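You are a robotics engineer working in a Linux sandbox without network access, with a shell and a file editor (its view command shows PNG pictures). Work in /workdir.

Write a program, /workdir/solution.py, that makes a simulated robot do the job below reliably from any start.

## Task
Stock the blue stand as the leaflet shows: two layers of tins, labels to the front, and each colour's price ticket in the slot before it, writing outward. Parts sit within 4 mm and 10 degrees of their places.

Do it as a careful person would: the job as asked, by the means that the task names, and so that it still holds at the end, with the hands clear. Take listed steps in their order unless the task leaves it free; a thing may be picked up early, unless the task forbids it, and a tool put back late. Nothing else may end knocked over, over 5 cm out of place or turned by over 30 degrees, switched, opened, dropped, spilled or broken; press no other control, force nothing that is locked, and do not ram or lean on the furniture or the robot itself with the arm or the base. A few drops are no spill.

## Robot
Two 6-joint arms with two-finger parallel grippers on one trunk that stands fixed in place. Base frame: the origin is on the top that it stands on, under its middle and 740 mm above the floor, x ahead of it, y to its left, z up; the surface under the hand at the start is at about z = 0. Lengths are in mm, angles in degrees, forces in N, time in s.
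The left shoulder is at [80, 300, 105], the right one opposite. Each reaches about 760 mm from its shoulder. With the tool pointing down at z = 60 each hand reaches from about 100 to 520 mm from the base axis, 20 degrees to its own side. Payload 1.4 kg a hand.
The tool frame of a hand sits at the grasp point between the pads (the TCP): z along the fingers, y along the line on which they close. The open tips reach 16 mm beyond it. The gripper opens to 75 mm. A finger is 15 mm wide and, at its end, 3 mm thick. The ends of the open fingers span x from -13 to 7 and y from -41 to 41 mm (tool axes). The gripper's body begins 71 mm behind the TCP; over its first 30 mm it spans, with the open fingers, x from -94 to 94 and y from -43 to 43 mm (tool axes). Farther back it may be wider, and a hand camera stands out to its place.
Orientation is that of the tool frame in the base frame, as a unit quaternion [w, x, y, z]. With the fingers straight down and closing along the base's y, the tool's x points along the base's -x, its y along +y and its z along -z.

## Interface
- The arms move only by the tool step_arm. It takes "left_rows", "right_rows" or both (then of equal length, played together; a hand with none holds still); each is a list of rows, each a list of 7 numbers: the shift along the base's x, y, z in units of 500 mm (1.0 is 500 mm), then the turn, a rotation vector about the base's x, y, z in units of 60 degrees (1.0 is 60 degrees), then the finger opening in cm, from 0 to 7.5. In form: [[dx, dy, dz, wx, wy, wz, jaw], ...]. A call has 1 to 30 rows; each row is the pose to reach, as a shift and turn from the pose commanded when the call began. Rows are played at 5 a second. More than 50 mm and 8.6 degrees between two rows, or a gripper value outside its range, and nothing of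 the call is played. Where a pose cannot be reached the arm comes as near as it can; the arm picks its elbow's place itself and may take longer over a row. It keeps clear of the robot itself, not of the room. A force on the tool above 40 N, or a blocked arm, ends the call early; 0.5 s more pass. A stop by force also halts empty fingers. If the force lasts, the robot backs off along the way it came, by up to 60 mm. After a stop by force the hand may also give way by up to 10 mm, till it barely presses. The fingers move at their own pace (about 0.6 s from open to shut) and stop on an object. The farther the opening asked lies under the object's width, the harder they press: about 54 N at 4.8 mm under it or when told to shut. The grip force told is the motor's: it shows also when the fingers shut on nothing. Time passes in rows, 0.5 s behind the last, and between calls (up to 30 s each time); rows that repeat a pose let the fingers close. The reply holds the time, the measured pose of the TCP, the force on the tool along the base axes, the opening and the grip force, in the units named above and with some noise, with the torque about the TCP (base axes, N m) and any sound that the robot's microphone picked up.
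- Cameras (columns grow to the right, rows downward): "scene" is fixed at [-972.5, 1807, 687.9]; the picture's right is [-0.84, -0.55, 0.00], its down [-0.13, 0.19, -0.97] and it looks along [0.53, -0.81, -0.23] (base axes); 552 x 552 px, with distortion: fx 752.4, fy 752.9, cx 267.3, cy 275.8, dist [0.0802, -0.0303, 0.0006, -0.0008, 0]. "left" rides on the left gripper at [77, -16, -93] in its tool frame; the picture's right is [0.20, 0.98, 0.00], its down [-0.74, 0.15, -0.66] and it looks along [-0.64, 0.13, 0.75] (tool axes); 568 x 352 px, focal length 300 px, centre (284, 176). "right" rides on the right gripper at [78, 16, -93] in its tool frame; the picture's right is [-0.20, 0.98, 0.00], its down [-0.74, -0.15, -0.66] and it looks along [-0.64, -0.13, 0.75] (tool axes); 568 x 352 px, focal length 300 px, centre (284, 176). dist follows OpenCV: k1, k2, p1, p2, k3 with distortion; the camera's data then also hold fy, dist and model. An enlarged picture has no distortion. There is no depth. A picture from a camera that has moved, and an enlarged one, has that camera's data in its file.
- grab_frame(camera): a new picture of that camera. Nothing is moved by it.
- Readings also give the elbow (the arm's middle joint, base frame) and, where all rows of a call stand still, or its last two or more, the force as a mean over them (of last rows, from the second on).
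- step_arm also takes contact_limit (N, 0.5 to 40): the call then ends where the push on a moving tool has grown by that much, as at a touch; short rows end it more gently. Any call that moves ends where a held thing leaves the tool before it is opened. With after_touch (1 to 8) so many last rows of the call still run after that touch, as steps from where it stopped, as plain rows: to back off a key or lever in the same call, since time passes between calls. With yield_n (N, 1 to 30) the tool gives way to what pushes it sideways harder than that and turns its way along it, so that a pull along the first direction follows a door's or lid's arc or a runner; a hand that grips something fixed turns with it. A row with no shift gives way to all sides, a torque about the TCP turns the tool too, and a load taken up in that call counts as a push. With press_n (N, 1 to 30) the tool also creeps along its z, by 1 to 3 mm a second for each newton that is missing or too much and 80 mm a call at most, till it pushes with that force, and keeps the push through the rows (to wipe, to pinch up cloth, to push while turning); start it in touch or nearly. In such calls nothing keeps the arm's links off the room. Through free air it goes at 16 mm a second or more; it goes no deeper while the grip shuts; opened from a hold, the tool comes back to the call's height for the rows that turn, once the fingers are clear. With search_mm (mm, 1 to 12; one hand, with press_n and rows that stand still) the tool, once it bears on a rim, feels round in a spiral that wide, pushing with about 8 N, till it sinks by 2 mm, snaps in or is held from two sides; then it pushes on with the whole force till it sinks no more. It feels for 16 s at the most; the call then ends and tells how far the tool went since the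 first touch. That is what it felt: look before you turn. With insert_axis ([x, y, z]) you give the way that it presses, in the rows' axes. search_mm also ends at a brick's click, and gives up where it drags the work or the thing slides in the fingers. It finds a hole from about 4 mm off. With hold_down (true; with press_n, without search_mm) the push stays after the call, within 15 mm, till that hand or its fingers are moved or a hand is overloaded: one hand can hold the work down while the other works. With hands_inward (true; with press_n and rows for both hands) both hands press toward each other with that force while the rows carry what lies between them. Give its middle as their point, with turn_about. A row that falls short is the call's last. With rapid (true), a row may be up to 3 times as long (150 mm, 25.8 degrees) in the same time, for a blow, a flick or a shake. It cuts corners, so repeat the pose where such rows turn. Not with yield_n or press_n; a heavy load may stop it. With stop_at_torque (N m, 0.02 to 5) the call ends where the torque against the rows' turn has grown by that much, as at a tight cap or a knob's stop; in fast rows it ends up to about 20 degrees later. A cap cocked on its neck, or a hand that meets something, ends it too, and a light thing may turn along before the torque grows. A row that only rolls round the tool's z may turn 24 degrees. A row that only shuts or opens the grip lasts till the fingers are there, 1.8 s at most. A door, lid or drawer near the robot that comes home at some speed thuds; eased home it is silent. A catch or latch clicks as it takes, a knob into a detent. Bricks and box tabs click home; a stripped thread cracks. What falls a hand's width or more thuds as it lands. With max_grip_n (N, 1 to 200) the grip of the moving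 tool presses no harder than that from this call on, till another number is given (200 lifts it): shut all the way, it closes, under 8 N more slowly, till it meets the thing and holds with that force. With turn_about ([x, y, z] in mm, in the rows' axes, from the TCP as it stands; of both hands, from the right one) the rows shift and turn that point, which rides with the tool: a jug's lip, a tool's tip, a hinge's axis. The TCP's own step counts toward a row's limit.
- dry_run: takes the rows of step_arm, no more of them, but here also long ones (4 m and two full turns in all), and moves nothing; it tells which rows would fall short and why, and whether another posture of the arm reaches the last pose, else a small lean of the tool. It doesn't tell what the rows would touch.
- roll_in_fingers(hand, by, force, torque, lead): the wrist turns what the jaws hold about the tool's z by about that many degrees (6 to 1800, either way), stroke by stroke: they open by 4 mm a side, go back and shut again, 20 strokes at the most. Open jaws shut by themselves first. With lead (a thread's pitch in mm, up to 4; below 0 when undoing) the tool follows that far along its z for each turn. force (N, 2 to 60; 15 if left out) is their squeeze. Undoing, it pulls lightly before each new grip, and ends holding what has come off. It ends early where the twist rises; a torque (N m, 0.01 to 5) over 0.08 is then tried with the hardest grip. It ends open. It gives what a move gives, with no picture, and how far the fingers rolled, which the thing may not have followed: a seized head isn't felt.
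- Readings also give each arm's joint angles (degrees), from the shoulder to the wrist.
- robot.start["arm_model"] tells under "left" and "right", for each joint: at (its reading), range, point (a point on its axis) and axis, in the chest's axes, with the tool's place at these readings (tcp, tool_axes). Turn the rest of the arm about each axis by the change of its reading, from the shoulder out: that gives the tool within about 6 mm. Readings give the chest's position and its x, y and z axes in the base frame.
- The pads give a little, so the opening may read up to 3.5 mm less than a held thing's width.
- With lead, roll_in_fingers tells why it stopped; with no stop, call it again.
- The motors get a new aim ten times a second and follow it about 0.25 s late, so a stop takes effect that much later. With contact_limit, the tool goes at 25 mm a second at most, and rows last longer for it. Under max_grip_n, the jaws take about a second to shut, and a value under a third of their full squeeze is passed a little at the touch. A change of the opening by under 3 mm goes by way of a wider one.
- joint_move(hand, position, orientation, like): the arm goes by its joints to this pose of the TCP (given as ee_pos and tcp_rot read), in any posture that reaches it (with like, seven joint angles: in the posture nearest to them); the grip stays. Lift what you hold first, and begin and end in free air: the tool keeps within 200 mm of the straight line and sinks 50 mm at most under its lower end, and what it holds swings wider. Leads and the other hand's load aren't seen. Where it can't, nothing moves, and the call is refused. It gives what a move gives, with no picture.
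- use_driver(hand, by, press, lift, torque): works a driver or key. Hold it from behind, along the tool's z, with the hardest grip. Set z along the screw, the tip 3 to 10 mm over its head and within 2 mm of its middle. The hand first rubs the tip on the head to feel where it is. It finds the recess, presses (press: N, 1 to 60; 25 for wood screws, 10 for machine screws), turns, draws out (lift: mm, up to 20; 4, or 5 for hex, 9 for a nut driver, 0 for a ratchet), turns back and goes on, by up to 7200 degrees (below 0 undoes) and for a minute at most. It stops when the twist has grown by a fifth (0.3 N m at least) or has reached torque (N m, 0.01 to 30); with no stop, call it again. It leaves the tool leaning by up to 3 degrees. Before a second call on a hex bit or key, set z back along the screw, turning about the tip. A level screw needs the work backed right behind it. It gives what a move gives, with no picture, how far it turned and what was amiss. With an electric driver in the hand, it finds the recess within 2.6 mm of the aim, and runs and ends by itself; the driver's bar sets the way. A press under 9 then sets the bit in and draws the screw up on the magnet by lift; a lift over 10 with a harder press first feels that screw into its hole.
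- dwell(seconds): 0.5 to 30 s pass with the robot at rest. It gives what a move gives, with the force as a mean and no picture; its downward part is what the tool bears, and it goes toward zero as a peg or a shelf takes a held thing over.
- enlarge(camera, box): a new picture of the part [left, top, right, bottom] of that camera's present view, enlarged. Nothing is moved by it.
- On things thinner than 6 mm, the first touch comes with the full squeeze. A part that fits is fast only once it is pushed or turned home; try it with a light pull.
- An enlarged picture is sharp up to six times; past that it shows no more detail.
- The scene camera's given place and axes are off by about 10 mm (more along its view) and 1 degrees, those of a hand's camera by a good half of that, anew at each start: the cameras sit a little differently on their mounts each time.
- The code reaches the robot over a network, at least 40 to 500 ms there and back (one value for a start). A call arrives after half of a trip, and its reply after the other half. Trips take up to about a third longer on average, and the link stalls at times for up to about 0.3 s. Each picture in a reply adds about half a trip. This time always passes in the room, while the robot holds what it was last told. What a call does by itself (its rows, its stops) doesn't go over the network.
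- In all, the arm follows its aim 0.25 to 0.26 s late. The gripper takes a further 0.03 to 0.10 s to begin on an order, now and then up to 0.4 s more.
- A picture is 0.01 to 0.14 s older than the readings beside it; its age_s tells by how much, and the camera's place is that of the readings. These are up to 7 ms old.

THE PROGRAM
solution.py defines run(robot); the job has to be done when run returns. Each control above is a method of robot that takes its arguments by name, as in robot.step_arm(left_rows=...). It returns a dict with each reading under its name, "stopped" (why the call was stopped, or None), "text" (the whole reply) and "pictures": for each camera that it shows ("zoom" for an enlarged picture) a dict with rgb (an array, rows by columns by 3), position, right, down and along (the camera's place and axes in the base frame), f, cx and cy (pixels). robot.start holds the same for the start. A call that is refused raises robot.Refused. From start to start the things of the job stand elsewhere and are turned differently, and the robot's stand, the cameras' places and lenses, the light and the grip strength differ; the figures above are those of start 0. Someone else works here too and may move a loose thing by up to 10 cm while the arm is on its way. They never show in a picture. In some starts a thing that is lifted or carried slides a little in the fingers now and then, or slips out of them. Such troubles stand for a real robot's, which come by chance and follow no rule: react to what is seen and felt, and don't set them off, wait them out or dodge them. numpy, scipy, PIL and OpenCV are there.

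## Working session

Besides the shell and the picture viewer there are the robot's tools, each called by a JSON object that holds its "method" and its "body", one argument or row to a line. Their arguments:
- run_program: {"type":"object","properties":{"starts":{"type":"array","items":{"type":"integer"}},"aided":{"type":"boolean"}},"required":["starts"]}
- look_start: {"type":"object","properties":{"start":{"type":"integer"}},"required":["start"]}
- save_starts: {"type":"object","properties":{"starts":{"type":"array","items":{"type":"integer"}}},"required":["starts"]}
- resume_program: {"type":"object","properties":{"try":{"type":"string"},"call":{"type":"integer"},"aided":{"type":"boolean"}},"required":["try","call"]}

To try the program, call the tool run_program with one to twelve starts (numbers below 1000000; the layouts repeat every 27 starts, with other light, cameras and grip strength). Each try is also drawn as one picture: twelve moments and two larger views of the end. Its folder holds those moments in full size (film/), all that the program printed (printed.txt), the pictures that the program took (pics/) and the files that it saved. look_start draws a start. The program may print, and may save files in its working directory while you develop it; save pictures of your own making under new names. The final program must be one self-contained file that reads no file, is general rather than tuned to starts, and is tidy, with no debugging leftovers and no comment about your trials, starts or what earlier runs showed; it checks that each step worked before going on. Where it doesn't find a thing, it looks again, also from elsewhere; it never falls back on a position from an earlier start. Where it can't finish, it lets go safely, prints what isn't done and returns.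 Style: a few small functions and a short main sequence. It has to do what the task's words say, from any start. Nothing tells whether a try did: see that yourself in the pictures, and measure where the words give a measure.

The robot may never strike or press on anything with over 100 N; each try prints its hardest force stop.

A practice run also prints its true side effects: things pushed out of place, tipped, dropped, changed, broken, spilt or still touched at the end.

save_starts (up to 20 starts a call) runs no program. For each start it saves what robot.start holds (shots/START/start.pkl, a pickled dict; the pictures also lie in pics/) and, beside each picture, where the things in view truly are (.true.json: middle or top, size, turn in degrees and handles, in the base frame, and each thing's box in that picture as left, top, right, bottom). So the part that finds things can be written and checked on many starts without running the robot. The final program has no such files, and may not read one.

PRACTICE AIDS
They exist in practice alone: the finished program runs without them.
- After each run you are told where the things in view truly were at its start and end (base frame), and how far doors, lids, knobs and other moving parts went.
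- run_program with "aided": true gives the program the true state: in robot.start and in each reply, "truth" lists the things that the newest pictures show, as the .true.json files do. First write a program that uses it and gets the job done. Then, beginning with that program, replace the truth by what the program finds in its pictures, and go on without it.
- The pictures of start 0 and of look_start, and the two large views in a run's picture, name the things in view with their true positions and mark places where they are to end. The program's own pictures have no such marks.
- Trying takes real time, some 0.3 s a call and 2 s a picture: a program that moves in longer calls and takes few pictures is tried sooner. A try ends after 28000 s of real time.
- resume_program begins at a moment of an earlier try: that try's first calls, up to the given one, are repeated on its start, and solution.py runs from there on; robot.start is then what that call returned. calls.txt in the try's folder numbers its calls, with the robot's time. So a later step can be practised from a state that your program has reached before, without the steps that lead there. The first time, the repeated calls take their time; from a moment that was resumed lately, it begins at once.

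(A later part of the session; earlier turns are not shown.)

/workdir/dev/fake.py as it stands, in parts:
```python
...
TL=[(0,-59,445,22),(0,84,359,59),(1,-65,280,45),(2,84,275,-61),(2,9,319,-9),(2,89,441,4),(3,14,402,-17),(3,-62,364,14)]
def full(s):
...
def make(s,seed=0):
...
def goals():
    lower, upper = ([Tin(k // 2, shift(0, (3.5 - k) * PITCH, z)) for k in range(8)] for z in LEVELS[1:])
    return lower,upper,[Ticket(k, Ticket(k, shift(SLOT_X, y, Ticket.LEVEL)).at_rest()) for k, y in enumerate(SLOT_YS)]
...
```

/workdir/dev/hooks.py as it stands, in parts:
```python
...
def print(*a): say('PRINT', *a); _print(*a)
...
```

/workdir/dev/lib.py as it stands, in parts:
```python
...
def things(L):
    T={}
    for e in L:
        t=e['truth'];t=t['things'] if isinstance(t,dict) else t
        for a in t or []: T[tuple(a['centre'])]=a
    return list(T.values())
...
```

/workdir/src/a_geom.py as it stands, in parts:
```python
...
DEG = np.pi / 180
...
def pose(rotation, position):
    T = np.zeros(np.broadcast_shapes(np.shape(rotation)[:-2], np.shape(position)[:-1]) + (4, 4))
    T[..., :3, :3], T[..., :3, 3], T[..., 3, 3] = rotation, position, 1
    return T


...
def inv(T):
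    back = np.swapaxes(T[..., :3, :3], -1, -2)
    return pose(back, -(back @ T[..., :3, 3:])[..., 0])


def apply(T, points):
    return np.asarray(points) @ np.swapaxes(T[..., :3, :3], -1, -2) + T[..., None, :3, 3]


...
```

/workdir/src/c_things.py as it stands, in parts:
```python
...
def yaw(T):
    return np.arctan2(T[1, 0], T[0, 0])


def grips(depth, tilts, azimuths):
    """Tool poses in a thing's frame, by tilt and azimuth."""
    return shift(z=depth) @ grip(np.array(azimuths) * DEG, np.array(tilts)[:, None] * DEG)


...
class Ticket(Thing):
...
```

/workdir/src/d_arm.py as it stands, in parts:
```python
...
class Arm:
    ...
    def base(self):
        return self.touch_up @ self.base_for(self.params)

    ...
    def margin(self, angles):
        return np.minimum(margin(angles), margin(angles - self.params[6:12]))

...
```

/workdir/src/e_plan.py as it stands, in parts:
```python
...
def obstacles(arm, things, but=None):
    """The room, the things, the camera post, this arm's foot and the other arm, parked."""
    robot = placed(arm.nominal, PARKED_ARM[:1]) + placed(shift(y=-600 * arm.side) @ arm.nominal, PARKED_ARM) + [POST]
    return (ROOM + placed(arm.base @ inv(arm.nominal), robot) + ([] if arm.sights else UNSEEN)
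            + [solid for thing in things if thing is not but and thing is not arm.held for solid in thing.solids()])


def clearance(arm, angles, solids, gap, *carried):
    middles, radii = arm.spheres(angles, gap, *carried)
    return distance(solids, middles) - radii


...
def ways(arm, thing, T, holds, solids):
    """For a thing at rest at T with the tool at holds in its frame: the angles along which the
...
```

```bash
cd /workdir && cat src/f_job.py
```

```text
# ---------------------------------------------------------------- knowing where things are

class Scene:
    """The arms, the things that they have seen, and hints where a thing that is still missing may be."""

    def __init__(self, robot):
        self.arms, self.things, self.hints = [Arm(robot, name) for name in ('left', 'right')], [], []

    def go(self, arm, angles, jaw=None):
        """Move one arm; the other is parked first."""
        for other in self.arms:
            if other is not arm and not other.parked:
                travel(other, PARKED, self.things)
        arm.set_jaw(arm.jaw if jaw is None else jaw)
        travel(arm, angles, self.things)

    def discover(self, picture, levels):
        """Add the things in the picture that are not known yet: tins at these levels, and tickets."""
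        lids = [Tin(None, T) for z in levels for T in find_lids(picture, z + TIN_HALF)
                if on_stand(T) == (z > LEVELS[0]) and abs(T[1, 3]) < 530]
        lids = [lid for lid in lids if not any(t.near(lid.pose, 12) for t in self.things)]
        patches = [patch for patch in find_tickets(picture) if not any(t.near(patch.pose, 45) for t in self.things)]
        for guess in lids + patches:
            thing = guess.read(picture, blockers(picture, self.things + lids, guess))
            if thing:
                self.things[:] = [t for t in self.things if not t.near(thing.pose, 40)] + [thing]
            else:
                self.hints.append((guess, 30))

    def get_bearings(self, arm):
        """Calibrate an arm by looking at the stand from various sides."""
        targets, taken = grid([-80, -20, 60], np.linspace(-260, 260, 11), [20]), []
        weights = np.ones(len(targets))
        while len(arm.sights) < 9:
            if len(taken) == 25:
                raise Trouble('the stand is not to be found')
            angles, seen = best_view(arm, targets, weights, self.things, taken, 520)
            taken.append(angles)
            weights[seen] *= .4
            self.go(arm, angles, 8)
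            picture = arm.snap(self.things)
            if len(arm.sights) > 4:
                self.discover(picture, LEVELS[:1])

    def search(self, shape, views):
        """Look round till all things of this shape are known."""
        targets, weights, taken = shape.AREA, np.ones(len(shape.AREA)), {arm: [] for arm in self.arms}
        for view in range(views):
            known = [t for t in self.things if isinstance(t, shape)]
            if np.bincount([t.kind for t in known], minlength=4).min() >= shape.COUNT:
                return
            for guess, radius in self.hints:
                if isinstance(guess, shape):
                    more = guess.pose[:3, 3] + np.c_[RNG.uniform(-radius, radius, (8, 2)), [shape.SKIN[:, 2].max()] * 8]
                    targets, weights = np.vstack([targets, more]), np.r_[weights, [.8 ** view] * 8]
            self.hints = [hint for hint in self.hints if not isinstance(hint[0], shape)]
            weights = weights * [all(norm(target[:2] - t.pose[:2, 3]) > 45 for t in known) for target in targets]
            options = [(arm, *best_view(arm, targets, weights, self.things, taken[arm], 320 - 4 * view, shape.SLANT))
                       for arm in self.arms]
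            arm, angles, seen = max(options, key=lambda option: option[2] @ weights * (.35 if option[0].parked else 1))
            taken[arm].append(angles)
            weights[seen] *= .35
            self.go(arm, angles, 8)
            self.discover(arm.snap(self.things), LEVELS)

    def measure(self, picture, thing, least=25):
        return thing.fit(picture, thing.at_rest(), thing.RESTING, blockers(picture, self.things, thing), least)

    def view(self, arm, things, taken):
        """Bring the camera to where it sees the first of these things well, and as many of the others as it can."""
        tops = [apply(t.pose, t.SKIN[t.SKIN[:, 2] >= 0]) for t in things]
        weights = np.concatenate([np.full(len(top), (1 if k else 5) / len(top)) for k, top in enumerate(tops)])
        taken.append(best_view(arm, np.vstack(tops), weights, self.things, taken, 240)[0])
        self.go(arm, taken[-1])

    def locate(self, arm, thing):
        """Measure where a resting thing is: from here, else from elsewhere. One that is not there is forgotten."""
        taken = []
        while True:
            picture = arm.snap(self.things)
            found = self.measure(picture, thing)
            self.discover(picture, LEVELS[abs(LEVELS - thing.pose[2, 3]) < 10])
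            if found or thing not in self.things:
                return picture
            if len(taken) == 2:
                self.things.remove(thing)
                self.hints.append((thing, 100))
                return picture
            self.view(arm, [thing], taken)

    def inspect(self, goals):
        """Measure anew what stands at these goals."""
        left = sorted([t for t in self.things if any(t.sits(goal) for goal in goals)], key=lambda t: t.pose[1, 3])
        while left:
            arm = min(self.arms, key=lambda arm: norm((arm.base - left[0].pose)[:3, 3]))
            self.view(arm, left, [])
            picture = self.locate(arm, left.pop(0))
            left = [t for t in left if t in self.things
                    and not (t.near(picture.camera, 260) and self.measure(picture, t, 60))]


# ---------------------------------------------------------------- handling things

class Job(Scene):
    def attempt(self, step, *arguments):
        """Do a step; if it goes wrong, get the hands into free air."""
        try:
            step(*arguments)
        except Trouble as trouble:
            print('%s: %s' % (step.__name__, trouble))
            for arm in self.arms:
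                with suppress(Trouble):
                    arm.set_jaw(arm.jaw or (0 if arm.held else arm.opening))
                    arm.withdraw()

    def take(self, arm, thing, hold):
        """Look again from just above the thing; if all is as planned, grip it and lift it clear."""
        before, count = thing.at_rest(), len(self.things)
        self.go(arm, ways(arm, thing, before, hold, obstacles(arm, self.things, thing))[0][-1], thing.OPENING)
        there = arm.tool
        self.locate(arm, thing)
        T = thing.at_rest()
        if (thing not in self.things or len(self.things) != count or norm((arm.tool - there)[:3, 3]) > 15
                or not type(thing)(thing.kind, T).near(before, 7, 10)):
            return
        arm.way_out, laden = ways(arm, thing, T, hold, obstacles(arm, self.things, thing))
        arm.follow(arm.way_out[-2::-1], 10)
        arm.settle(T @ hold, 1.8)
        arm.opening, arm.origin = thing.OPENING, T
        arm.set_jaw(0)
        if abs(arm.gap - thing.WIDTH) > min(4, .6 * thing.WIDTH):
            raise Trouble('the grip missed')
        arm.held, arm.hold, arm.way_out = thing, thing.gripped(inv(T) @ arm.tool), laden
        arm.withdraw()

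    def check_hold(self, arm):
        """See how the held thing lies in the fingers."""
        picture, thing = arm.snap(self.things), arm.held
        for doubt in thing.HELD, 14 * thing.HELD:
            if thing.fit(picture, arm.tool @ inv(arm.hold), doubt, blockers(picture, self.things, thing)):
                arm.hold = inv(thing.pose) @ arm.tool
                return
        thing.pose = arm.tool @ inv(arm.hold)

    def leave(self, arm, plan):
        """Set the held thing down where the plan says, let go, and see where it and its neighbours came to rest."""
        thing, solids, T = arm.held, obstacles(arm, self.things), None
        for _ in range(4):
            earlier, T = T, plan.leaving(arm)
            if earlier is not None and np.allclose(earlier, T):
                break
            self.go(arm, ways(arm, thing, T, arm.hold, solids)[1][-1])
            self.check_hold(arm)
        shifts, arm.way_out = shift(*thing.way_out(T, solids).T), ways(arm, thing, T, arm.hold, solids)[1]
        arm.follow(arm.way_out[-2:1:-1], 12)
        arm.settle(shifts[1] @ T @ arm.hold, 2.5)
        self.check_hold(arm)
        (insert if isinstance(thing, Ticket) else set_down)(arm, T, shifts[0])
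        arm.way_out, arm.held, thing.pose = ways(arm, thing, T, arm.hold, solids)[0], None, T
        arm.set_jaw(thing.OPENING)
        arm.withdraw()
        picture = self.locate(arm, thing)
        for other in self.things:
            if other is not thing and other.near(T, 70):
                self.measure(picture, other, 60)

    def choose(self, goal, goals, spare):
        """The plan, the arm and the hold for the loose thing that is best brought to the goal; None if none can be."""
        loose = [t for t in self.things if t.like(goal) and not any(t.sits(other) for other in goals)
                 and not (on_stand(t.pose) and t.pose[2, 3] < goal.pose[2, 3] - 40)]
        places = [other.pose for other in goals if type(other) is type(goal) and other.kind != goal.kind]
        options = []
        for thing in [t for t in loose if any(t.near(T, 30) for T in places + [goal.pose])] or loose:
            spots = [T for T in places + [thing.at_rest()] if not any(t is not thing and t.near(T, 50) for t in self.things)]
            plan = Plan(self.arms, thing, goal.pose, spots, self.things, spare)
            cost, arm, hold = plan.taking()
            if np.isfinite(cost):
                options.append((cost - (goal.pose[2, 3] < 100) * abs((thing.pose - goal.pose)[1, 3]) / 30, plan, arm, hold))
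        return min(options, key=lambda option: option[0])[1:] if options else None

    def advance(self, goal, goals):
        """Move a thing once: to the goal, or to a spot from where it gets there."""
        if sum(t.like(goal) for t in self.things) < goal.COUNT:
            self.attempt(self.search, type(goal), 12)
            if not self.missing([goal]):
                return
        choice = self.choose(goal, goals, 4) or self.choose(goal, goals, 1.5)
        if not choice:
            self.things[:] = [t for t in self.things if t.pose[0, 3] > -85 and abs(t.pose[1, 3]) < WALL_Y]
            for shape in Tin, Ticket:
                self.attempt(self.search, shape, 20)
            return
        plan, arm, hold = choice
        self.attempt(self.take, arm, plan.thing, hold)
        for _ in range(5):
            if arm.held:
                self.attempt(self.leave, arm, plan)
        if arm.held:
            raise Trouble('the %s cannot be set down' % arm.held)

    def missing(self, goals):
        return [goal for goal in goals if not any(t.sits(goal) for t in self.things)]

    def fill(self, goals):
        """Fill the goals in their order."""
        while self.missing(goals):
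            goal = self.missing(goals)[0]
            if goal.tries == 14:
                raise Trouble('the %s cannot be placed' % goal)
            goal.tries += 1
            self.advance(goal, goals)

    def complete(self, goals):
        self.fill(goals)
        self.attempt(self.inspect, goals)
        self.fill(goals)

    def rest(self):
        """Put back what is still in a hand, and park the arms."""
        for arm in self.arms:
            if arm.held:
                self.attempt(self.leave, arm, Plan(self.arms, arm.held, arm.origin, [], self.things, 0))
        for arm in self.arms * 2:
            if not arm.parked:
                self.attempt(travel, arm, PARKED, self.things)


def foot_miss(arm, T):
    return ((arm.held.pose - T) @ arm.held.FOOT)[:3, 3]


def set_down(arm, T, above):
    """Lower the held tin onto its place; if it lands beside it, lift it and allow for that."""
    allowance = np.zeros(3)
    for _ in range(4):
        arm.move(shift(*allowance) @ above @ T @ arm.hold, 5)
        arm.move(shift(*allowance - (0, 0, 1)) @ T @ arm.hold, 2.5, touching=True)
        miss = foot_miss(arm, T)
        if miss[2] > 4:
            raise Trouble('the tin does not get down')
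        if norm(miss[:2]) < 1:
            return
        allowance[:2] -= .6 * miss[:2].clip(-2.5, 2.5)


def insert(arm, T, above):
    """Try the held ticket's foot in the slot; once it sinks, push it home."""
    allowance = np.zeros(3)
    for _ in range(8):
        arm.move(shift(*allowance) @ above @ T @ arm.hold, 4)
        arm.move(shift(*allowance - (0, 0, 10)) @ above @ T @ arm.hold, 2, touching=True)
        miss = foot_miss(arm, above @ T)
        if miss[2] < -7.5:
            arm.move(shift(z=-2) @ T @ arm.hold, 3, touching=True)
            if foot_miss(arm, T)[2] < 4:
                return
        allowance[:2] = RNG.normal(0, .5, 2) + .5 * (allowance - miss)[:2]
    raise Trouble('the ticket does not go into its slot')


def wake(arm):
    """From wherever the hand is: up, a little inward, and into the parked posture."""
    swing, raised = arm.angles[0], shift(z=30) @ arm.tool
    higher = shift(*(raised[:3, 3] + (-25 * np.cos(swing), -25 * np.sin(swing), 60))) @ grip(swing, 25 * DEG)
    arm.follow([joints(arm.base, raised), joints(arm.base, higher), np.r_[swing, np.array([-25, 85, 80, 0, 0]) * DEG]])
    arm.follow(PARKED)


def farthest_first(goals, arms):
    """The places that only one arm reaches come first; those between the arms serve for handing over till then."""
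    middle = np.mean([arm.base[1, 3] for arm in arms])
    return sorted(goals, key=lambda goal: -abs(goal.pose[1, 3] - middle))


def run(robot):
    job = Job(robot)
    lower, upper = ([Tin(k // 2, shift(0, (3.5 - k) * PITCH, z)) for k in range(8)] for z in LEVELS[1:])
    tickets = [Ticket(k, Ticket(k, shift(SLOT_X, y, Ticket.LEVEL)).at_rest()) for k, y in enumerate(SLOT_YS)]
    try:
        for arm in job.arms:
            wake(arm)
        for arm in job.arms:
            job.get_bearings(arm)
        for shape in Ticket, Tin:
            job.attempt(job.search, shape, 24)
        job.complete(farthest_first(lower, job.arms))
        job.complete(farthest_first(upper, job.arms) + farthest_first(tickets, job.arms))
    except Trouble as trouble:
        print('stopped:', trouble)
    job.rest()
    for goal in job.missing(lower + upper + tickets):
        print('not done:', goal)
```

```bash
cd /workdir && cat dev/fake.py dev/w3.py dev/hooks.py dev/only_tickets.py dev/mk.sh; cat dev/truth.py; ls runs old
```

```text
# planner test without pictures: python3 dev/fake.py [t] starts...
from lay import *
TR=[(0,-84,-370,-35),(0,64,-454,-22),(1,-82,-287,-28),(1,-8,-328,-23),(1,-9,-412,69),(2,-84,-452,-21),(3,66,-286,33),(3,66,-370,50)]
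TL=[(0,-59,445,22),(0,84,359,59),(1,-65,280,45),(2,84,275,-61),(2,9,319,-9),(2,89,441,4),(3,14,402,-17),(3,-62,364,14)]
def full(s):
    sy,T=layout(s);out=[]
    for tp,sg in ((TR,-1),(TL,1)):
        tp=np.array(tp,float);A=[t for t in T if t.pose[1,3]*sg>0];z=np.array([complex(*t.pose[:2,3]) for t in A]);w=tp[:,1]+1j*tp[:,2];best=None
        for a in np.arange(-15,16,1.):
            r=np.exp(1j*a*DEG)
            for i in np.nonzero(tp[:,0]==A[0].kind)[0]:
                p=(w-w[i])*r+z[0];e=sum(abs(p[tp[:,0]==t.kind]-zz).min() for t,zz in zip(A,z))
                if best is None or e<best[0]: best=e,p,a
        out+=[Tin(int(k),shift(p.real,p.imag,47.75)@turn(2,(y+best[2])*DEG)) for (k,_,_,y),p in zip(tp,best[1])]
    A={tuple(a['centre']):a for f in glob.glob(f'shots/{s}/pics/*.true.json') for t in [json.load(open(f))] for a in (t['things'] if isinstance(t,dict) else t) if 'ticket' in a['name']}
    A=sorted(A.values(),key=lambda a:-a['centre'][1]);T=shift(A[0]['centre'][0]-310,A[0]['centre'][1]-sy,29)@turn(2,(A[0]['yaw']+90)*DEG)
    i=min(range(4),key=lambda i:abs(T[1,3]+(i-1.5)*100)) if norm(np.subtract(A[0]['centre'],A[-1]['centre']))<290 else 0
    return sy,out+[Ticket(k,T@shift(y=(i-j)*100)) for j,k in enumerate((1,3,0,2))]
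class R: pass
def make(s,seed=0):
    rg=np.random.default_rng(s+100*seed);sy,tins=full(s);rb=R();rb.start=pickle.load(open(f'shots/{s}/start.pkl','rb'));job=Job(rb);job.things=tins;st=dict(rows=0,ops=[],minc=99)
    for arm in job.arms:
        arm.params=USUAL.copy();arm.params[:2]=-5+rg.normal()*10,-sy-50+rg.normal()*7;arm.params[9:12]=rg.normal(size=3)*2.5*DEG;arm.sights=[1];arm.reading=arm.aim=PARKED
        def play(aims,arm=arm,**o):
            T=links(arm.nominal,np.vstack([arm.aim,aims]))[-1];d=to_vector(inv(T[:-1])@T[1:]);assert norm(d[:,:3]).max()<50 and norm(d[:,3:]).max()<8.6*DEG and len(aims)<=30,(norm(d[:,:3]).max(),norm(d[:,3:]).max()/DEG,len(aims))
            arm.reading=arm.aim=aims[-1];st['rows']+=len(aims)+4;arm.gap=max(arm.jaw,53 if not hasattr(job,'cur') else job.cur.WIDTH)
            if arm.held: arm.held.pose=arm.tool@inv(arm.hold)
        arm.play=play;arm.snap=lambda things:type('P',(),dict(hand=[],camera=np.eye(4)))
    job.discover=job.locate=job.measure=lambda *a:None
    def search(*a): raise KeyError('no way')
    job.search=search;take=job.take;choose=job.choose
    def tk(arm,thing,hold):
        job.cur=thing;st['ops'].append('%s%s%d'%('grYO'[thing.kind],arm.name[0].upper(),round(np.arcsin(hold[:3,0]@[0,0,-1])/DEG)));return take(arm,thing,hold)
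    def ch(goal,goals,spare):
        if spare<4: st['ops'].append('!')
        job.goal=goal;job.before=list(job.things);return choose(goal,goals,spare)
    job.take=tk;job.choose=ch
    return job,st,sy
Thing.fit=lambda *a:True
PLAY*=0;SAG*=0
def goals():
    lower, upper = ([Tin(k // 2, shift(0, (3.5 - k) * PITCH, z)) for k in range(8)] for z in LEVELS[1:])
    return lower,upper,[Ticket(k, Ticket(k, shift(SLOT_X, y, Ticket.LEVEL)).at_rest()) for k, y in enumerate(SLOT_YS)]
if __name__=='__main__':
  only=sys.argv[1]=='t'
  for s in map(int,sys.argv[1+only:]):
    job,st,sy=make(s,int(os.environ.get('SEED',0)));t0=time.time();G=goals()
    if only: job.things=G[0]+G[1]+job.things[-4:]
    try:
        for g in G: job.fill(farthest_first(g,job.arms));st['ops'].append('|')
        r='ok'
    except (Trouble,KeyError) as e: r='FAIL %s %s'%(e,job.goal)
    print(s,sy,r,len(st['ops']),'%ds cpu %ds'%(st['rows']/5,time.time()-t0),' '.join(st['ops']),flush=True)
from fake import *
np.set_printoptions(precision=1,suppress=True,linewidth=200)
job,st,sy=make(int(sys.argv[1]));G=goals();job.things=G[0]+G[1]+job.things[-4:];job.things[-2].pose=G[2][0].pose
K=int(sys.argv[2]);tt=[t for t in job.things[-4:] if t.kind==K][0]
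for t,T in ((tt,G[2][K].pose),(tt,tt.pose)):
  for arm in job.arms:
    solids=obstacles(arm,job.things,t);H=t.GRIPS.reshape(-1,4,4);e,l=ways(arm,t,T,H,solids)
    ce=clearance(arm,e,solids,18);cl=clearance(arm,l,solids,3,apply(inv(H),t.SKIN)[:,None]);cl[...,-9:]+=12
    print(arm.name,T[:3,3])
    for i in range(len(H)):
        if arm.margin(e[i,0])>-5 and arm.name=="left": print(i//2,i%2,e[i,0]/DEG,arm.margin(e[i]),arm.margin(l[i]),ce[i].min(1),ce[i].argmin(1),cl[i].min(1),cl[i].argmin(1))


# ---- development hooks
import pickle, time, traceback
np.set_printoptions(precision=1, suppress=True, linewidth=200)
LOG, NOW = [], dict(t=0, n=0, truth=None, job=None, q=(0, 0))
class Spy:
    def __init__(s, robot): s.r, s.start, s.Refused = robot, robot.start, robot.Refused
    def __getattr__(s, name):
        def call(**k):
            NOW['n'] += 1; o = getattr(s.r, name)(**k); NOW['t'] = o.get('t', NOW['t'])
            if name == 'grab_frame':
                t = o.get('truth'); NOW['truth'] = t['things'] if isinstance(t, dict) else t
            else: NOW['o'] = {a: b for a, b in o.items() if a not in ('pictures', 'truth')}
            if o.get('stopped'): say('STOP', o['stopped'])
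            return o
        return call
SAY = open('say.txt', 'w')
def say(*a): _print('%4d %3d' % (NOW['t'], NOW['n']), *a, flush=True, file=SAY)
_print = print
def print(*a): say('PRINT', *a); _print(*a)
def brief(T): return '(%.1f %.1f %.1f y%.1f t%.1f)' % (*T[:3, 3], yaw(T) / DEG, np.arccos(min(T[2, 2], 1)) / DEG)
def wrap(cls, name):
    def deco(g):
        f = getattr(cls, name); setattr(cls, name, lambda *a, **k: g(f, *a, **k))
    return deco
_refine, _foot_miss = refine, foot_miss
def refine(*a):
    r = _refine(*a); NOW['q'] = int(r[2].sum()), round(float(r[2].mean()), 2); return r
def foot_miss(arm, T):
    r = _foot_miss(arm, T); say('      miss', r, 'F', NOW['o'][arm.name + '_ft_force']); return r
@wrap(Scene, '__init__')
def _(f, s, robot): f(s, robot); NOW['job'] = s
@wrap(Arm, 'snap')
def _(f, s, things):
    n = len(s.sights); p = f(s, things); p.n = NOW['n']
    LOG.append(dict(e='snap', n=NOW['n'], t=NOW['t'], arm=s.name, reading=s.reading, params=s.params, camera=p.camera, tool=s.tool, mount=s.mount, seat=s.seat, gap=s.gap, sight=s.sights[-1] if len(s.sights) > n else None,
                    touch=s.touch_up, held=s.held and s.held.kind, hold=s.hold, truth=NOW['truth'], things=[(type(t).__name__, t.kind, t.pose) for t in things]))
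    return p
@wrap(Arm, 'play')
def _(f, s, aims, **k):
    before = s.reading, s.aim
    try: return f(s, aims, **k)
    finally: LOG.append(dict(e='play', n=NOW['n'], arm=s.name, before=before, aims=aims, reading=s.reading, load=s.load, o=NOW.get('o'), tool=s.tool))
@wrap(Arm, 'settle')
def _(f, s, T, within):
    a = (s.tool - T)[:3, 3]
    try: f(s, T, within)
    finally: LOG.append(dict(e='settle', n=NOW['n'], before=a, after=(s.tool - T)[:3, 3], held=bool(s.held)))
@wrap(Thing, 'fit')
def _(f, s, picture, prior, cov, bl, least=25):
    NOW['q'] = 0, 0; r = f(s, picture, prior, cov, bl, least); s.q = NOW['q']
    LOG.append(dict(e='fit', n=picture.n, shape=type(s).__name__, kind=s.kind, prior=prior, pose=s.pose, ok=r, q=s.q, held=any(a.held is s for a in NOW['job'].arms), cov=cov, least=least))
    return r
@wrap(Job, 'take')
def _(f, s, arm, thing, hold):
    b = thing.pose
    try: f(s, arm, thing, hold)
    finally: say('take', arm.name[0], type(thing).__name__, COLOURS[thing.kind], brief(b), 'tilt %.0f' % (np.arcsin(-hold[2, 0]) / DEG), bool(arm.held), 'gap', arm.gap)
@wrap(Job, 'check_hold')
def _(f, s, arm):
    b = arm.hold; f(s, arm); say('   hold', to_vector(b @ inv(arm.hold)) / np.repeat([1, DEG], 3), arm.held.q, 'touch', (arm.tool - inv(arm.touch_up) @ arm.tool)[:3, 3])
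@wrap(Job, 'leave')
def _(f, s, arm, plan):
    t = arm.held; f(s, arm, plan); say('   left at', brief(t.pose), t.q, 'OK' if t.sits(type(t)(t.kind, plan.spots[0])) else 'MISS' if t.near(plan.spots[0], 12, 25) else 'relay', '' if t in s.things else 'LOST')
def counts(s): return [[sum(isinstance(t, c) and t.kind == k for t in s.things) for k in range(4)] for c in (Tin, Ticket)]
@wrap(Scene, 'get_bearings')
def _(f, s, arm):
    f(s, arm); say('bearings', arm.name, counts(s), arm.base[:3, 3], arm.params[7:12] / DEG, arm.params[12:15])
@wrap(Scene, 'search')
def _(f, s, shape, views):
    n = sum(e['e'] == 'snap' for e in LOG); f(s, shape, views); say('search', shape.__name__, sum(e['e'] == 'snap' for e in LOG) - n, 'views', counts(s))
@wrap(Scene, 'inspect')
def _(f, s, goals):
    n = sum(e['e'] == 'snap' for e in LOG); f(s, goals); say('inspect', sum(e['e'] == 'snap' for e in LOG) - n, 'views', [[round(float(norm((t.pose - g.pose)[:2, 3])), 1) for t in s.things if t.near(g.pose, 15)] for g in goals])
for _n, _c in (('take', Job), ('leave', Job), ('search', Scene), ('inspect', Scene)): getattr(_c, _n).__name__ = _n
_run = run
def run(robot):
    try: _run(Spy(robot))
    except Exception: say(traceback.format_exc()[-1500:]); _print(traceback.format_exc(limit=-1)[-150:])
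    say('cpu %.0f' % time.process_time()); pickle.dump(LOG, open('log.pkl', 'wb'))


def run(robot):
    job = Job(robot)
    lower, upper = ([Tin(k // 2, shift(0, (3.5 - k) * PITCH, z)) for k in range(8)] for z in LEVELS[1:])
    tickets = [Ticket(k, Ticket(k, shift(SLOT_X, y, Ticket.LEVEL)).at_rest()) for k, y in enumerate(SLOT_YS)]
    try:
        for arm in job.arms: wake(arm)
        for arm in job.arms: job.get_bearings(arm)
        job.attempt(job.search, Ticket, 24)
        ROOM.extend(s for t in lower + upper for s in t.solids())
        job.complete(farthest_first(tickets, job.arms))
    except Trouble as trouble:
        print('stopped:', trouble)
    job.rest()
cd /workdir; cat src/[a-z]_*.py > solution.py; [ "$1" = final ] || cat "$@" dev/hooks.py >> solution.py; python3 -m py_compile solution.py; rm -rf __pycache__; wc -l solution.py
from show import *
def standy(d):
    s=int(d.rstrip('/').split('start')[-1]);from lay import layout
    return layout(s%27)[0]
def truths(e,sy):
    return [(KIND[a['name']],shift(a['centre'][0]-310,a['centre'][1]-sy,a['centre'][2])@turn(2,(a['yaw']+90)*DEG),a) for a in e['truth'] or [] if a['name'] in KIND]
def matched(dirs):
    out=[]
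    for d in dirs:
        L,S=opened(d);sy=standy(d)
        for f in L:
            if f['e']=='fit' and f['shape']=='Tin':
                e=S[f['n']];c=[T for k,T,a in truths(e,sy) if k==f['kind'] and norm((T-f['pose'])[:3,3])<15]
                if c:
                    T=c[0].copy()
                    if not f['held']: T[2,3]=LEVELS[abs(LEVELS-T[2,3]).argmin()]
                    out.append((d,e,f,T))
    return out
def stats(R):
    np.set_printoptions(precision=1)
    for name,sel in (('tray near',lambda e,f,T:not f['held'] and T[2,3]<50 and norm((e['camera']-T)[:3,3])<220),('tray far',lambda e,f,T:not f['held'] and T[2,3]<50 and norm((e['camera']-T)[:3,3])>=220),('l1',lambda e,f,T:not f['held'] and 50<T[2,3]<70),('l2',lambda e,f,T:not f['held'] and T[2,3]>100),('held low',lambda e,f,T:f['held'] and T[2,3]<100),('held high',lambda e,f,T:f['held'] and T[2,3]>100)):
      for arm in ('left','right'):
        A=[(e,f,T) for d,e,f,T in R if sel(e,f,T) and e['arm']==arm];ok=[a for a in A if a[1]['ok']]
        if len(ok)<3: continue
        E=np.array([np.r_[(f['pose']-T)[:3,3],((yaw(f['pose'])-yaw(T))/DEG+180)%360-180,((f['pose']-T)[:3,3]@(T-e['camera'])[:3,3])/norm((T-e['camera'])[:3,3])] for e,f,T in ok])
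        print('%-10s %-5s %3d/%3d'%(name,arm,len(ok),len(A)),'mean',E.mean(0),'sd',E.std(0),'max',abs(E).max(0),'q %.2f'%np.mean([f['q'][1] for e,f,T in ok]))
    for k in range(4): print(k,np.round([g([((yaw(f['pose'])-yaw(T))/DEG+180)%360-180 for d,e,f,T in R if f['ok'] and f['kind']==k and f['held']==h] or [0]) for h in (0,1) for g in (np.mean,np.std)],1),end='; ')
    print()
if __name__=='__main__': stats(matched(sys.argv[1:]))
old:
src_014

runs:
002_start1
004_start10
004_start4
005_start4
006_start4
007_start4
008_start13
008_start23
008_start4
009_start0
009_start14
009_start16
009_start18
009_start2
009_start21
009_start24
009_start25
009_start3
009_start34
009_start6
009_start9
010_start0
010_start2
010_start9
011_start0
011_start14
011_start2
011_start3
012_start0
013_start0
014_start0
014_start10
014_start13
014_start2
014_start3
014_start4
014_start6
014_start9
015_start0
016_start2
```

View /workdir/start0/pics/000_scene.png

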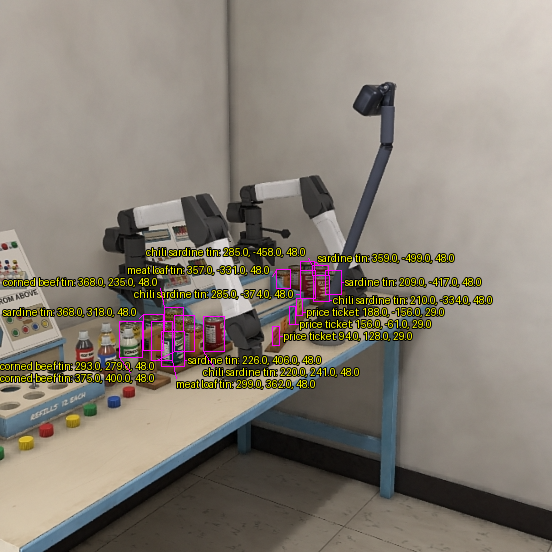

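```bash
cd /workdir && export OMP_NUM_THREADS=1 && cat dev/lay.py | head -30; sh dev/mk.sh final; cd /workdir; PYTHONPATH=dev python3 dev/fake.py t $(seq 0 26) 2>&1 | cut -c1-200
cat > dev/w8.py <<'E'
from fake import *
for s in range(27):
    sy,T=full(s);print(s,sy,' '.join('(%4.0f %4.0f)'%(t.pose[0,3]+310,t.pose[1,3]+sy) for t in T[-4:]),'yaw %.0f'%(yaw(T[-1].pose)/DEG))
E
PYTHONPATH=dev python3 dev/w8.py
```

```text
from lib import *
# complete layouts (stand frame) from the saved truths
STANDY={}
def layout(s):
    T={}
    for f in glob.glob(f'shots/{s}/pics/*.true.json'):
        t=json.load(open(f));t=t['things'] if isinstance(t,dict) else t
        for a in t: T[tuple(a['centre'])]=a
    tin=[a for a in T.values() if 'tin' in a['name']];ymin=min(a['centre'][1] for a in tin);sy=round((ymin+455)/50)*50
    out=[Tin(KIND[a['name']],shift(a['centre'][0]-310,a['centre'][1]-sy,47.75)@turn(2,(a['yaw']+90)*DEG)) for a in tin]
    return sy,out
if __name__=='__main__':
    for s in [0,2,3,5,12,14]:
        sy,T=layout(s);print(s,sy,[(t.kind,*t.pose[:2,3].astype(int).tolist(),round(yaw(t.pose)/DEG)) for t in sorted(T,key=lambda t:(t.pose[1,3]>0,t.kind,yaw(t.pose)))])
1253 solution.py
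Traceback (most recent call last):
  File "/workdir/dev/fake.py", line 2, in <module>
    from lay import *
  File "/workdir/dev/lay.py", line 1, in <module>
    from lib import *
  File "/workdir/dev/lib.py", line 2, in <module>
    from util import *
  File "/workdir/dev/util.py", line 1, in <module>
    import json,glob,numpy as np,cv2,sys,os,pickle
ModuleNotFoundError: No module named 'cv2'Traceback (most recent call last):
  File "/workdir/dev/w8.py", line 1, in <module>
    from fake import *
  File "/workdir/dev/fake.py", line 2, in <module>
    from lay import *
  File "/workdir/dev/lay.py", line 1, in <module>
    from lib import *
  File "/workdir/dev/lib.py", line 2, in <module>
    from util import *
  File "/workdir/dev/util.py", line 1, in <module>
    import json,glob,numpy as np,cv2,sys,os,pickle
ModuleNotFoundError: No module named 'cv2'
```

```bash
cd /workdir && export OMP_NUM_THREADS=1 && echo $PYTHONPATH; python3 dev/fake.py t $(seq 0 26) 2>&1 | cut -c1-200; python3 dev/w8.py
```

```text
0 -50 ok 7 112s cpu 1s | | OR20 gL10 YR10 rR20 |
1 -50 FAIL 'no way' yellow ticket at y -55, z 28 5 59s cpu 0s | | OR20 gL30 !
2 -150 FAIL 'no way' yellow ticket at y -55, z 28 5 25s cpu 0s | | ! OR10 !
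3 50 ok 7 107s cpu 1s | | gL20 rL10 OR10 YR10 |
4 -50 FAIL 'no way' yellow ticket at y -55, z 28 5 58s cpu 0s | | OR20 gL30 !
5 50 ok 7 105s cpu 1s | | gL20 rL10 OL10 YR10 |
6 -150 FAIL 'no way' yellow ticket at y -55, z 28 5 26s cpu 0s | | ! OR10 !
Traceback (most recent call last):
  File "/workdir/dev/fake.py", line 47, in <module>
    job,st,sy=make(s,int(os.environ.get('SEED',0)));t0=time.time();G=goals()
              ~~~~^^^^^^^^^^^^^^^^^^^^^^^^^^^^^^^^^
  File "/workdir/dev/fake.py", line 21, in make
    rg=np.random.default_rng(s+100*seed);sy,tins=full(s);rb=R();rb.start=pickle.load(open(f'shots/{s}/start.pkl','rb'));job=Job(rb);job.things=tins;st=dict(rows=0,ops=[],minc=99)
                                                 ~~~~^^^
  File "/workdir/dev/fake.py", line 6, in full
    sy,T=layout(s);out=[]
         ~~~~~~^^^
  File "/workdir/dev/lay.py", line 9, in layout
    tin=[a for a in T.values() if 'tin' in a['name']];ymin=min(a['centre'][1] for a in tin);sy=round((ymin+455)/50)*50
                                                           ~~~^^^^^^^^^^^^^^^^^^^^^^^^^^^^^
ValueError: min() iterable argument is empty
0 -50 (  94  128) ( 125   33) ( 156  -62) ( 187 -157) yaw 18
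1 -50 ( 176   50) ( 166  -49) ( 155 -149) ( 145 -248) yaw -6
2 -150 ( 201   -8) ( 185 -107) ( 170 -206) ( 154 -304) yaw -9
3 50 ( 190  190) ( 161   94) ( 132   -1) ( 102  -97) yaw -17
4 -50 ( 191   50) ( 175  -49) ( 160 -148) ( 144 -246) yaw -9
5 50 ( 182  183) ( 153   88) ( 124   -8) (  95 -104) yaw -17
6 -150 ( 155  -30) ( 153 -130) ( 152 -230) ( 150 -330) yaw -1Traceback (most recent call last):
  File "/workdir/dev/w8.py", line 3, in <module>
    sy,T=full(s);print(s,sy,' '.join('(%4.0f %4.0f)'%(t.pose[0,3]+310,t.pose[1,3]+sy) for t in T[-4:]),'yaw %.0f'%(yaw(T[-1].pose)/DEG))
         ~~~~^^^
  File "/workdir/dev/fake.py", line 6, in full
    sy,T=layout(s);out=[]
         ~~~~~~^^^
  File "/workdir/dev/lay.py", line 9, in layout
    tin=[a for a in T.values() if 'tin' in a['name']];ymin=min(a['centre'][1] for a in tin);sy=round((ymin+455)/50)*50
                                                           ~~~^^^^^^^^^^^^^^^^^^^^^^^^^^^^^
ValueError: min() iterable argument is empty
```

```bash
cd /workdir && export OMP_NUM_THREADS=1 && ALL=$(seq 0 26 | grep -vx 7); echo $ALL > dev/all.txt; python3 dev/fake.py t $(echo $ALL | cut -d' ' -f8-) 2>&1 | cut -c1-200; sed -i 's/for s in range(27)/for s in [s for s in range(27) if s!=7]/' dev/w8.py;  python3 dev/w8.py | tail -20
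```

```text
8 -150 ok 8 97s cpu 1s | | ! OR10 YR20 rR10 gR10 |
9 -150 FAIL 'no way' yellow ticket at y -55, z 28 5 28s cpu 0s | | ! OR10 !
10 -50 ok 7 105s cpu 1s | | OR20 gR10 YL45 rL10 |
11 -50 ok 7 95s cpu 1s | | OR20 YR10 gR10 rR20 |
12 -150 FAIL 'no way' yellow ticket at y -55, z 28 5 26s cpu 0s | | ! OR10 !
13 -100 ok 7 111s cpu 1s | | OR10 YR10 gL10 rR10 |
14 -50 ok 7 106s cpu 1s | | OR20 gL10 YL45 rL10 |
15 -150 ok 8 112s cpu 1s | | ! OR10 YR10 rL10 gR10 |
16 -150 FAIL 'no way' yellow ticket at y -55, z 28 5 25s cpu 0s | | ! OR10 !
17 -50 ok 7 112s cpu 1s | | OR20 gL10 YR10 rR10 |
18 -100 ok 7 103s cpu 1s | | OR10 YR10 gL20 rL10 |
19 -50 ok 7 103s cpu 1s | | OR20 YR10 gR10 rL10 |
20 -150 ok 10 140s cpu 1s | | ! OR10 ! YR0 YR20 rL10 gR10 |
21 -50 ok 7 117s cpu 1s | | OR20 gL10 YR10 rL10 |
22 -50 ok 7 113s cpu 1s | | OR10 gL20 YR20 rR10 |
23 -100 ok 7 96s cpu 1s | | OR10 YR10 gR10 rR10 |
24 -150 ok 9 99s cpu 1s | | ! OR10 ! YR10 rR10 gR10 |
25 50 ok 7 120s cpu 1s | | gL20 OR10 rL10 YR10 |
26 -50 ok 7 120s cpu 1s | | OR20 gL20 YR20 rL10 |
6 -150 ( 155  -30) ( 153 -130) ( 152 -230) ( 150 -330) yaw -1
8 -150 ( 209   98) ( 199   -1) ( 188 -101) ( 178 -200) yaw -6
9 -150 ( 149  -37) ( 149 -137) ( 149 -237) ( 149 -337) yaw 0
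10 -50 ( 170   86) ( 163  -14) ( 156 -114) ( 149 -213) yaw -4
11 -50 ( 122  148) ( 139   50) ( 157  -49) ( 174 -147) yaw 10
12 -150 ( 185  -19) ( 180 -119) ( 175 -219) ( 169 -319) yaw -3
13 -100 ( 147   76) ( 152  -24) ( 157 -124) ( 163 -224) yaw 3
14 -50 ( 186   92) ( 181   -8) ( 176 -108) ( 170 -208) yaw -3
15 -150 ( 185   27) ( 180  -73) ( 175 -173) ( 169 -273) yaw -3
16 -150 ( 181  -12) ( 172 -112) ( 164 -211) ( 155 -311) yaw -5
17 -50 ( 140   93) ( 157   -5) ( 175 -104) ( 192 -202) yaw 10
18 -100 ( 182   49) ( 175  -51) ( 168 -151) ( 161 -250) yaw -4
19 -50 ( 137   94) ( 142   -6) ( 147 -106) ( 153 -206) yaw 3
20 -150 ( 161  -26) ( 171 -125) ( 182 -225) ( 192 -324) yaw 6
21 -50 ( 171  118) ( 166   18) ( 161  -82) ( 155 -182) yaw -3
22 -50 ( 208   71) ( 208  -29) ( 208 -129) ( 208 -229) yaw 0
23 -100 ( 163   38) ( 156  -62) ( 149 -162) ( 142 -261) yaw -4
24 -150 ( 190   34) ( 192  -66) ( 193 -166) ( 195 -266) yaw 1
25 50 ( 176  192) ( 152   95) ( 128   -2) ( 104  -99) yaw -14
26 -50 ( 167   60) ( 177  -39) ( 188 -139) ( 198 -238) yaw 6
```

```bash
cd /workdir && export OMP_NUM_THREADS=1 && cat > dev/w3.py <<'E'
from fake import *
np.set_printoptions(precision=0,suppress=True,linewidth=200)
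Ticket.GRIPS=grips(21,[-30,-20,-10,0,10,20,30,38,45,52],[-90,90]);TL=[-30,-20,-10,0,10,20,30,38,45,52]
job,st,sy=make(int(sys.argv[1]));G=goals();K=int(sys.argv[2]);tt=[t for t in job.things[-4:] if t.kind==K][0]
job.things=G[0]+G[1]+[g for g in G[2] if g.kind!=K]+[tt]
for t,T in ((tt,G[2][K].pose),(tt,tt.pose)):
  for arm in job.arms:
    solids=obstacles(arm,job.things,t);H=t.GRIPS.reshape(-1,4,4);e,l=ways(arm,t,T,H,solids)
    ce=clearance(arm,e,solids,18);cl=clearance(arm,l,solids,3,apply(inv(H),t.SKIN)[:,None]);cl[...,-9:]+=12
    print(arm.name,T[:3,3],arm.base[:3,3])
    for i in range(len(H)):
        if arm.margin(e[i,0])>-5:
            w=np.argmin([clearance(arm,e[i],[s],18).min() for s in solids])
            print(TL[i//2],i%2,e[i,0]/DEG,arm.margin(e[i]).min().round(),arm.margin(l[i]).min().round(),ce[i].min(1),ce[i].argmin(1),cl[i].min(1),cl[i].argmin(1),'solid',w)
E
python3 dev/w3.py 9 2
```

```text
left [-74. -56.  29.] [-258.  452.  105.]
0 0 [-73.  55.  29.  74.  -6.  17.] -20.0 -2.0 [-43. -43. -42. -31.] [ 4  4 12  4] [-39. -39. -41. -34. -22.] [ 4  4 11 12 12] solid 14
10 0 [-72.  54.  31.  73.  -2.  18.] 4.0 6.0 [-37. -41. -36. -23.] [ 4 11 12 12] [-40. -34. -36. -24. -12.] [ 4 12 12 12 12] solid 14
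20 0 [-71.  53.  32.  71.   2.  19.] 4.0 4.0 [-32. -32. -29. -15.] [ 4  4 11 12] [-30. -32. -32. -26. -14.] [ 4 11 11 12 12] solid 14
30 0 [-70.  44.  50.  57.   6.  20.] 21.0 13.0 [-16. -16. -16.  20.] [12 12 12 48] [-16. -16. -16. -17. -10.] [12 12 12 12 48] solid 14
38 0 [-69.  37.  64.  41.   9.  20.] 38.0 24.0 [ 8. 11.  7. 18.] [58 12 57 53] [ 6. 11. 11. -2. -3.] [60 12 12 49 28] solid 14
45 0 [-68.  32.  75.  28.  12.  19.] 49.0 39.0 [-2.  7. 14. 19.] [58 58 51 51] [-2. 10. 13. 10. 10.] [58 58 58 28 28] solid 34
52 0 [-67.  29.  84.  16.  15.  18.] 58.0 51.0 [-2. -4. 13. 19.] [58 58 58 51] [-2. -4. -4. 22. 22.] [58 58 58 28 28] solid 34
right [-74. -56.  29.] [-255. -147.  105.]
-30 0 [-10. -16. 133.  64. -30.  78.] 12.0 7.0 [-33. -33. -15.  13.] [13 13 13 13] [-33. -33. -32.   7.  35.] [13 13 13 13 50] solid 32
-30 1 [ 52.  13. 106.  83.  22. -33.] 3.0 3.0 [-15. -15. -15.  17.] [ 4  4  4 12] [-15. -15. -15.   3.  63.] [ 4  4  4  4 49] solid 26
-20 0 [ -2. -21. 131.  66. -20.  88.] 14.0 7.0 [-24. -12.  10.  17.] [14 13  8 48] [-24.  -9.  -6.  22.  37.] [14 13 13 52 52] solid 31
-20 1 [ 49.   4. 111.  78.  17. -39.] 5.0 3.0 [-24. -15.  -8.  17.] [ 4 11 12 49] [-24. -15. -15.  12.  51.] [ 4 11 11 13 49] solid 27
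-10 0 [  7. -23. 129.  68.  -9.  97.] 14.0 6.0 [-9.  3. 14. 19.] [13  8 48 52] [-9.  6.  9. 24. 38.] [13  8  8 48 48] solid 31
-10 1 [ 45.  -4. 115.  73.  11. -45.] 11.0 3.0 [-10.  -6.  14.  19.] [12 13 49 53] [-10.  -5.  -2.  24.  38.] [12 13 13 49 49] solid 27
0 0 [ 16. -22. 126.  71.   1. 106.] 9.0 3.0 [-3. 12. 12. 19.] [ 8  8 48 48] [-3. 13. 13. 22. 37.] [ 8 48 48 48 48] solid 30
0 1 [ 39. -12. 119.  69.   3. -51.] 14.0 7.0 [-2. 11. 12. 19.] [13  8 49 49] [-2. 13. 13. 22. 37.] [13 49 49 49 49] solid 28
10 0 [ 24. -45. 141.  60.  10. 115.] -4.0 -2.0 [ 9. 24. 34. 38.] [32 32 16 17] [ 3.  9. 12. 14. 41.] [66 60 60 49 44] solid 6
10 1 [ 33. -18. 122.  66.  -6. -57.] 17.0 10.0 [ 7. 13. 13. 20.] [ 8 51 51 53] [ 6. 14. 14. 23. 37.] [60 51 51 51 51] solid 29
20 1 [ 25. -23. 126.  64. -16. -64.] 16.0 12.0 [10. 13. 13. 23.] [ 8 53 53 53] [ 6. 14. 14. 23. 38.] [60 53 53 53 53] solid 29
30 1 [ 16. -25. 128.  63. -27. -72.] 13.0 13.0 [ 5. 13. 13. 20.] [ 8 53 53 53] [ 5. 14. 14. 23. 37.] [ 8 53 53 53 53] solid 30
38 1 [  8. -25. 130.  64. -37. -80.] 8.0 11.0 [-2. 10. 15. 18.] [ 7  8 53 53] [-2. 13. 16. 25. 39.] [ 7  8 53 53 53] solid 31
45 1 [  2. -23. 131.  66. -45. -88.] 2.0 8.0 [-15.  -4.  14.  23.] [13  8 51 51] [-15.  -1.   2.  24.  38.] [13  8  8 51 51] solid 31
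52 1 [ -4. -19. 131.  69. -52. -97.] -9.0 4.0 [-23. -19.   1.  10.] [11 12 13 14] [-23. -16. -13.  22.  38.] [11 12 12 13 51] solid 31
left [-161. -187.   29.] [-258.  452.  105.]
30 0 [-81.  59.  31.  43.   5.   8.] 6.0 3.0 [-53. -68. -67. -62.] [ 4  4 11 13] [-55. -68. -68. -74. -62.] [ 4  4  4 13 13] solid 14
38 0 [-80.  60.  27.  46.   6.   8.] 7.0 6.0 [-55. -63. -68. -56.] [ 4  4 11 13] [-54. -66. -66. -72. -60.] [ 4  4  4 13 13] solid 14
45 0 [-80.  59.  30.  43.   7.   7.] 6.0 4.0 [-53. -68. -67. -46.] [ 4  4 11 13] [-53. -68. -68. -74. -61.] [ 4  4  4 13 13] solid 14
52 0 [-80.  54.  41.  33.   8.   6.] 14.0 3.0 [-48. -56. -66. -31.] [ 4  4 11 57] [-48. -56. -56. -76. -63.] [ 4  4  4 13 13] solid 14
right [-161. -187.   29.] [-255. -147.  105.]
-30 0 [-60.  -4. 125.  85. -15.  27.] 3.0 -8.0 [11. 26. 27. 40.] [16 16 33 47] [ 6. 15. 18.  5. 14.] [60 60 60 53 37] solid 6
-30 1 [ 41. -22. 137.  85.  22. -45.] -3.0 -11.0 [-8. -8. -8.  5.] [52 52 52 27] [-8. -8. -8.  1. 19.] [52 52 52 50 22] solid 12
-20 0 [-56. -14. 127.  84. -11.  32.] 3.0 -6.0 [12. 24. 24. 33.] [16 40 40 47] [ 6. 15. 18. 25. 17.] [60 60 60 53 37] solid 6
-20 1 [ 32. -32. 137.  86.  17. -56.] -2.0 -9.0 [-6. -6. -2.  8.] [52 52 52 26] [-6. -6. -6.  6. 20.] [52 52 52 50 22] solid 12
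-10 0 [-50. -24. 129.  82.  -6.  39.] 3.0 -3.0 [12. 16. 16. 26.] [16 47 47 43] [ 6. 15. 16. 22. 16.] [60 60 53 47 37] solid 6
-10 1 [ 19. -39. 136.  87.   9. -71.] -1.0 -7.0 [-4. -4. -4.  5.] [50 50 50 26] [-4. -4. -4. 12. 23.] [50 50 50 30 22] solid 12
0 0 [-42. -33. 131.  82.   0.  48.] 3.0 0.0 [ 7.  7.  7. 17.] [53 53 53 43] [ 6.  7.  7. 18. 12.] [60 53 53 47 37] solid 12
0 1 [  2. -43. 135.  88.  -0. -88.] 2.0 -6.0 [-8. -8.  4.  5.] [50 50 50 25] [-8. -8. -8.  5. 15.] [50 50 50 25 20] solid 12
10 0 [-30. -40. 133.  82.   9.  59.] 3.0 3.0 [-0. -0.  4. 12.] [53 53 53 43] [-0. -0. -0. 15. 12.] [53 53 53 47 37] solid 12
10 1 [ -15.  -41.  133.   90.  -10. -106.] 3.0 -4.0 [-6. -6.  3.  7.] [50 50 29 25] [-6. -6. -6. -6. 10.] [50 50 50 26 20] solid 12
20 0 [-15. -44. 134.  85.  19.  74.] -1.0 -3.0 [-4. -4.  1.  4.] [53 53 53 43] [-4. -4. -4. 12. 21.] [53 53 53 47 37] solid 12
20 1 [ -31.  -34.  131.   94.  -17. -122.] -15.0 -13.0 [-5. -2.  8. 27.] [48 50 29 22] [-5. -2. -2. 13. 18.] [48 50 50 25 20] solid 12
30 0 [  3. -42. 134.  89.  30.  94.] -11.0 -9.0 [-7. -7. -4. 13.] [53 53 53 39] [-7. -7. -7. 10. 24.] [53 53 53 47 40] solid 12
38 0 [ 16. -36. 135.  94.  36. 111.] -19.0 -15.0 [-8. -8. -8. 13.] [53 53 53 38] [-8. -8. -8. 11. 24.] [53 53 53 47 40] solid 12
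```

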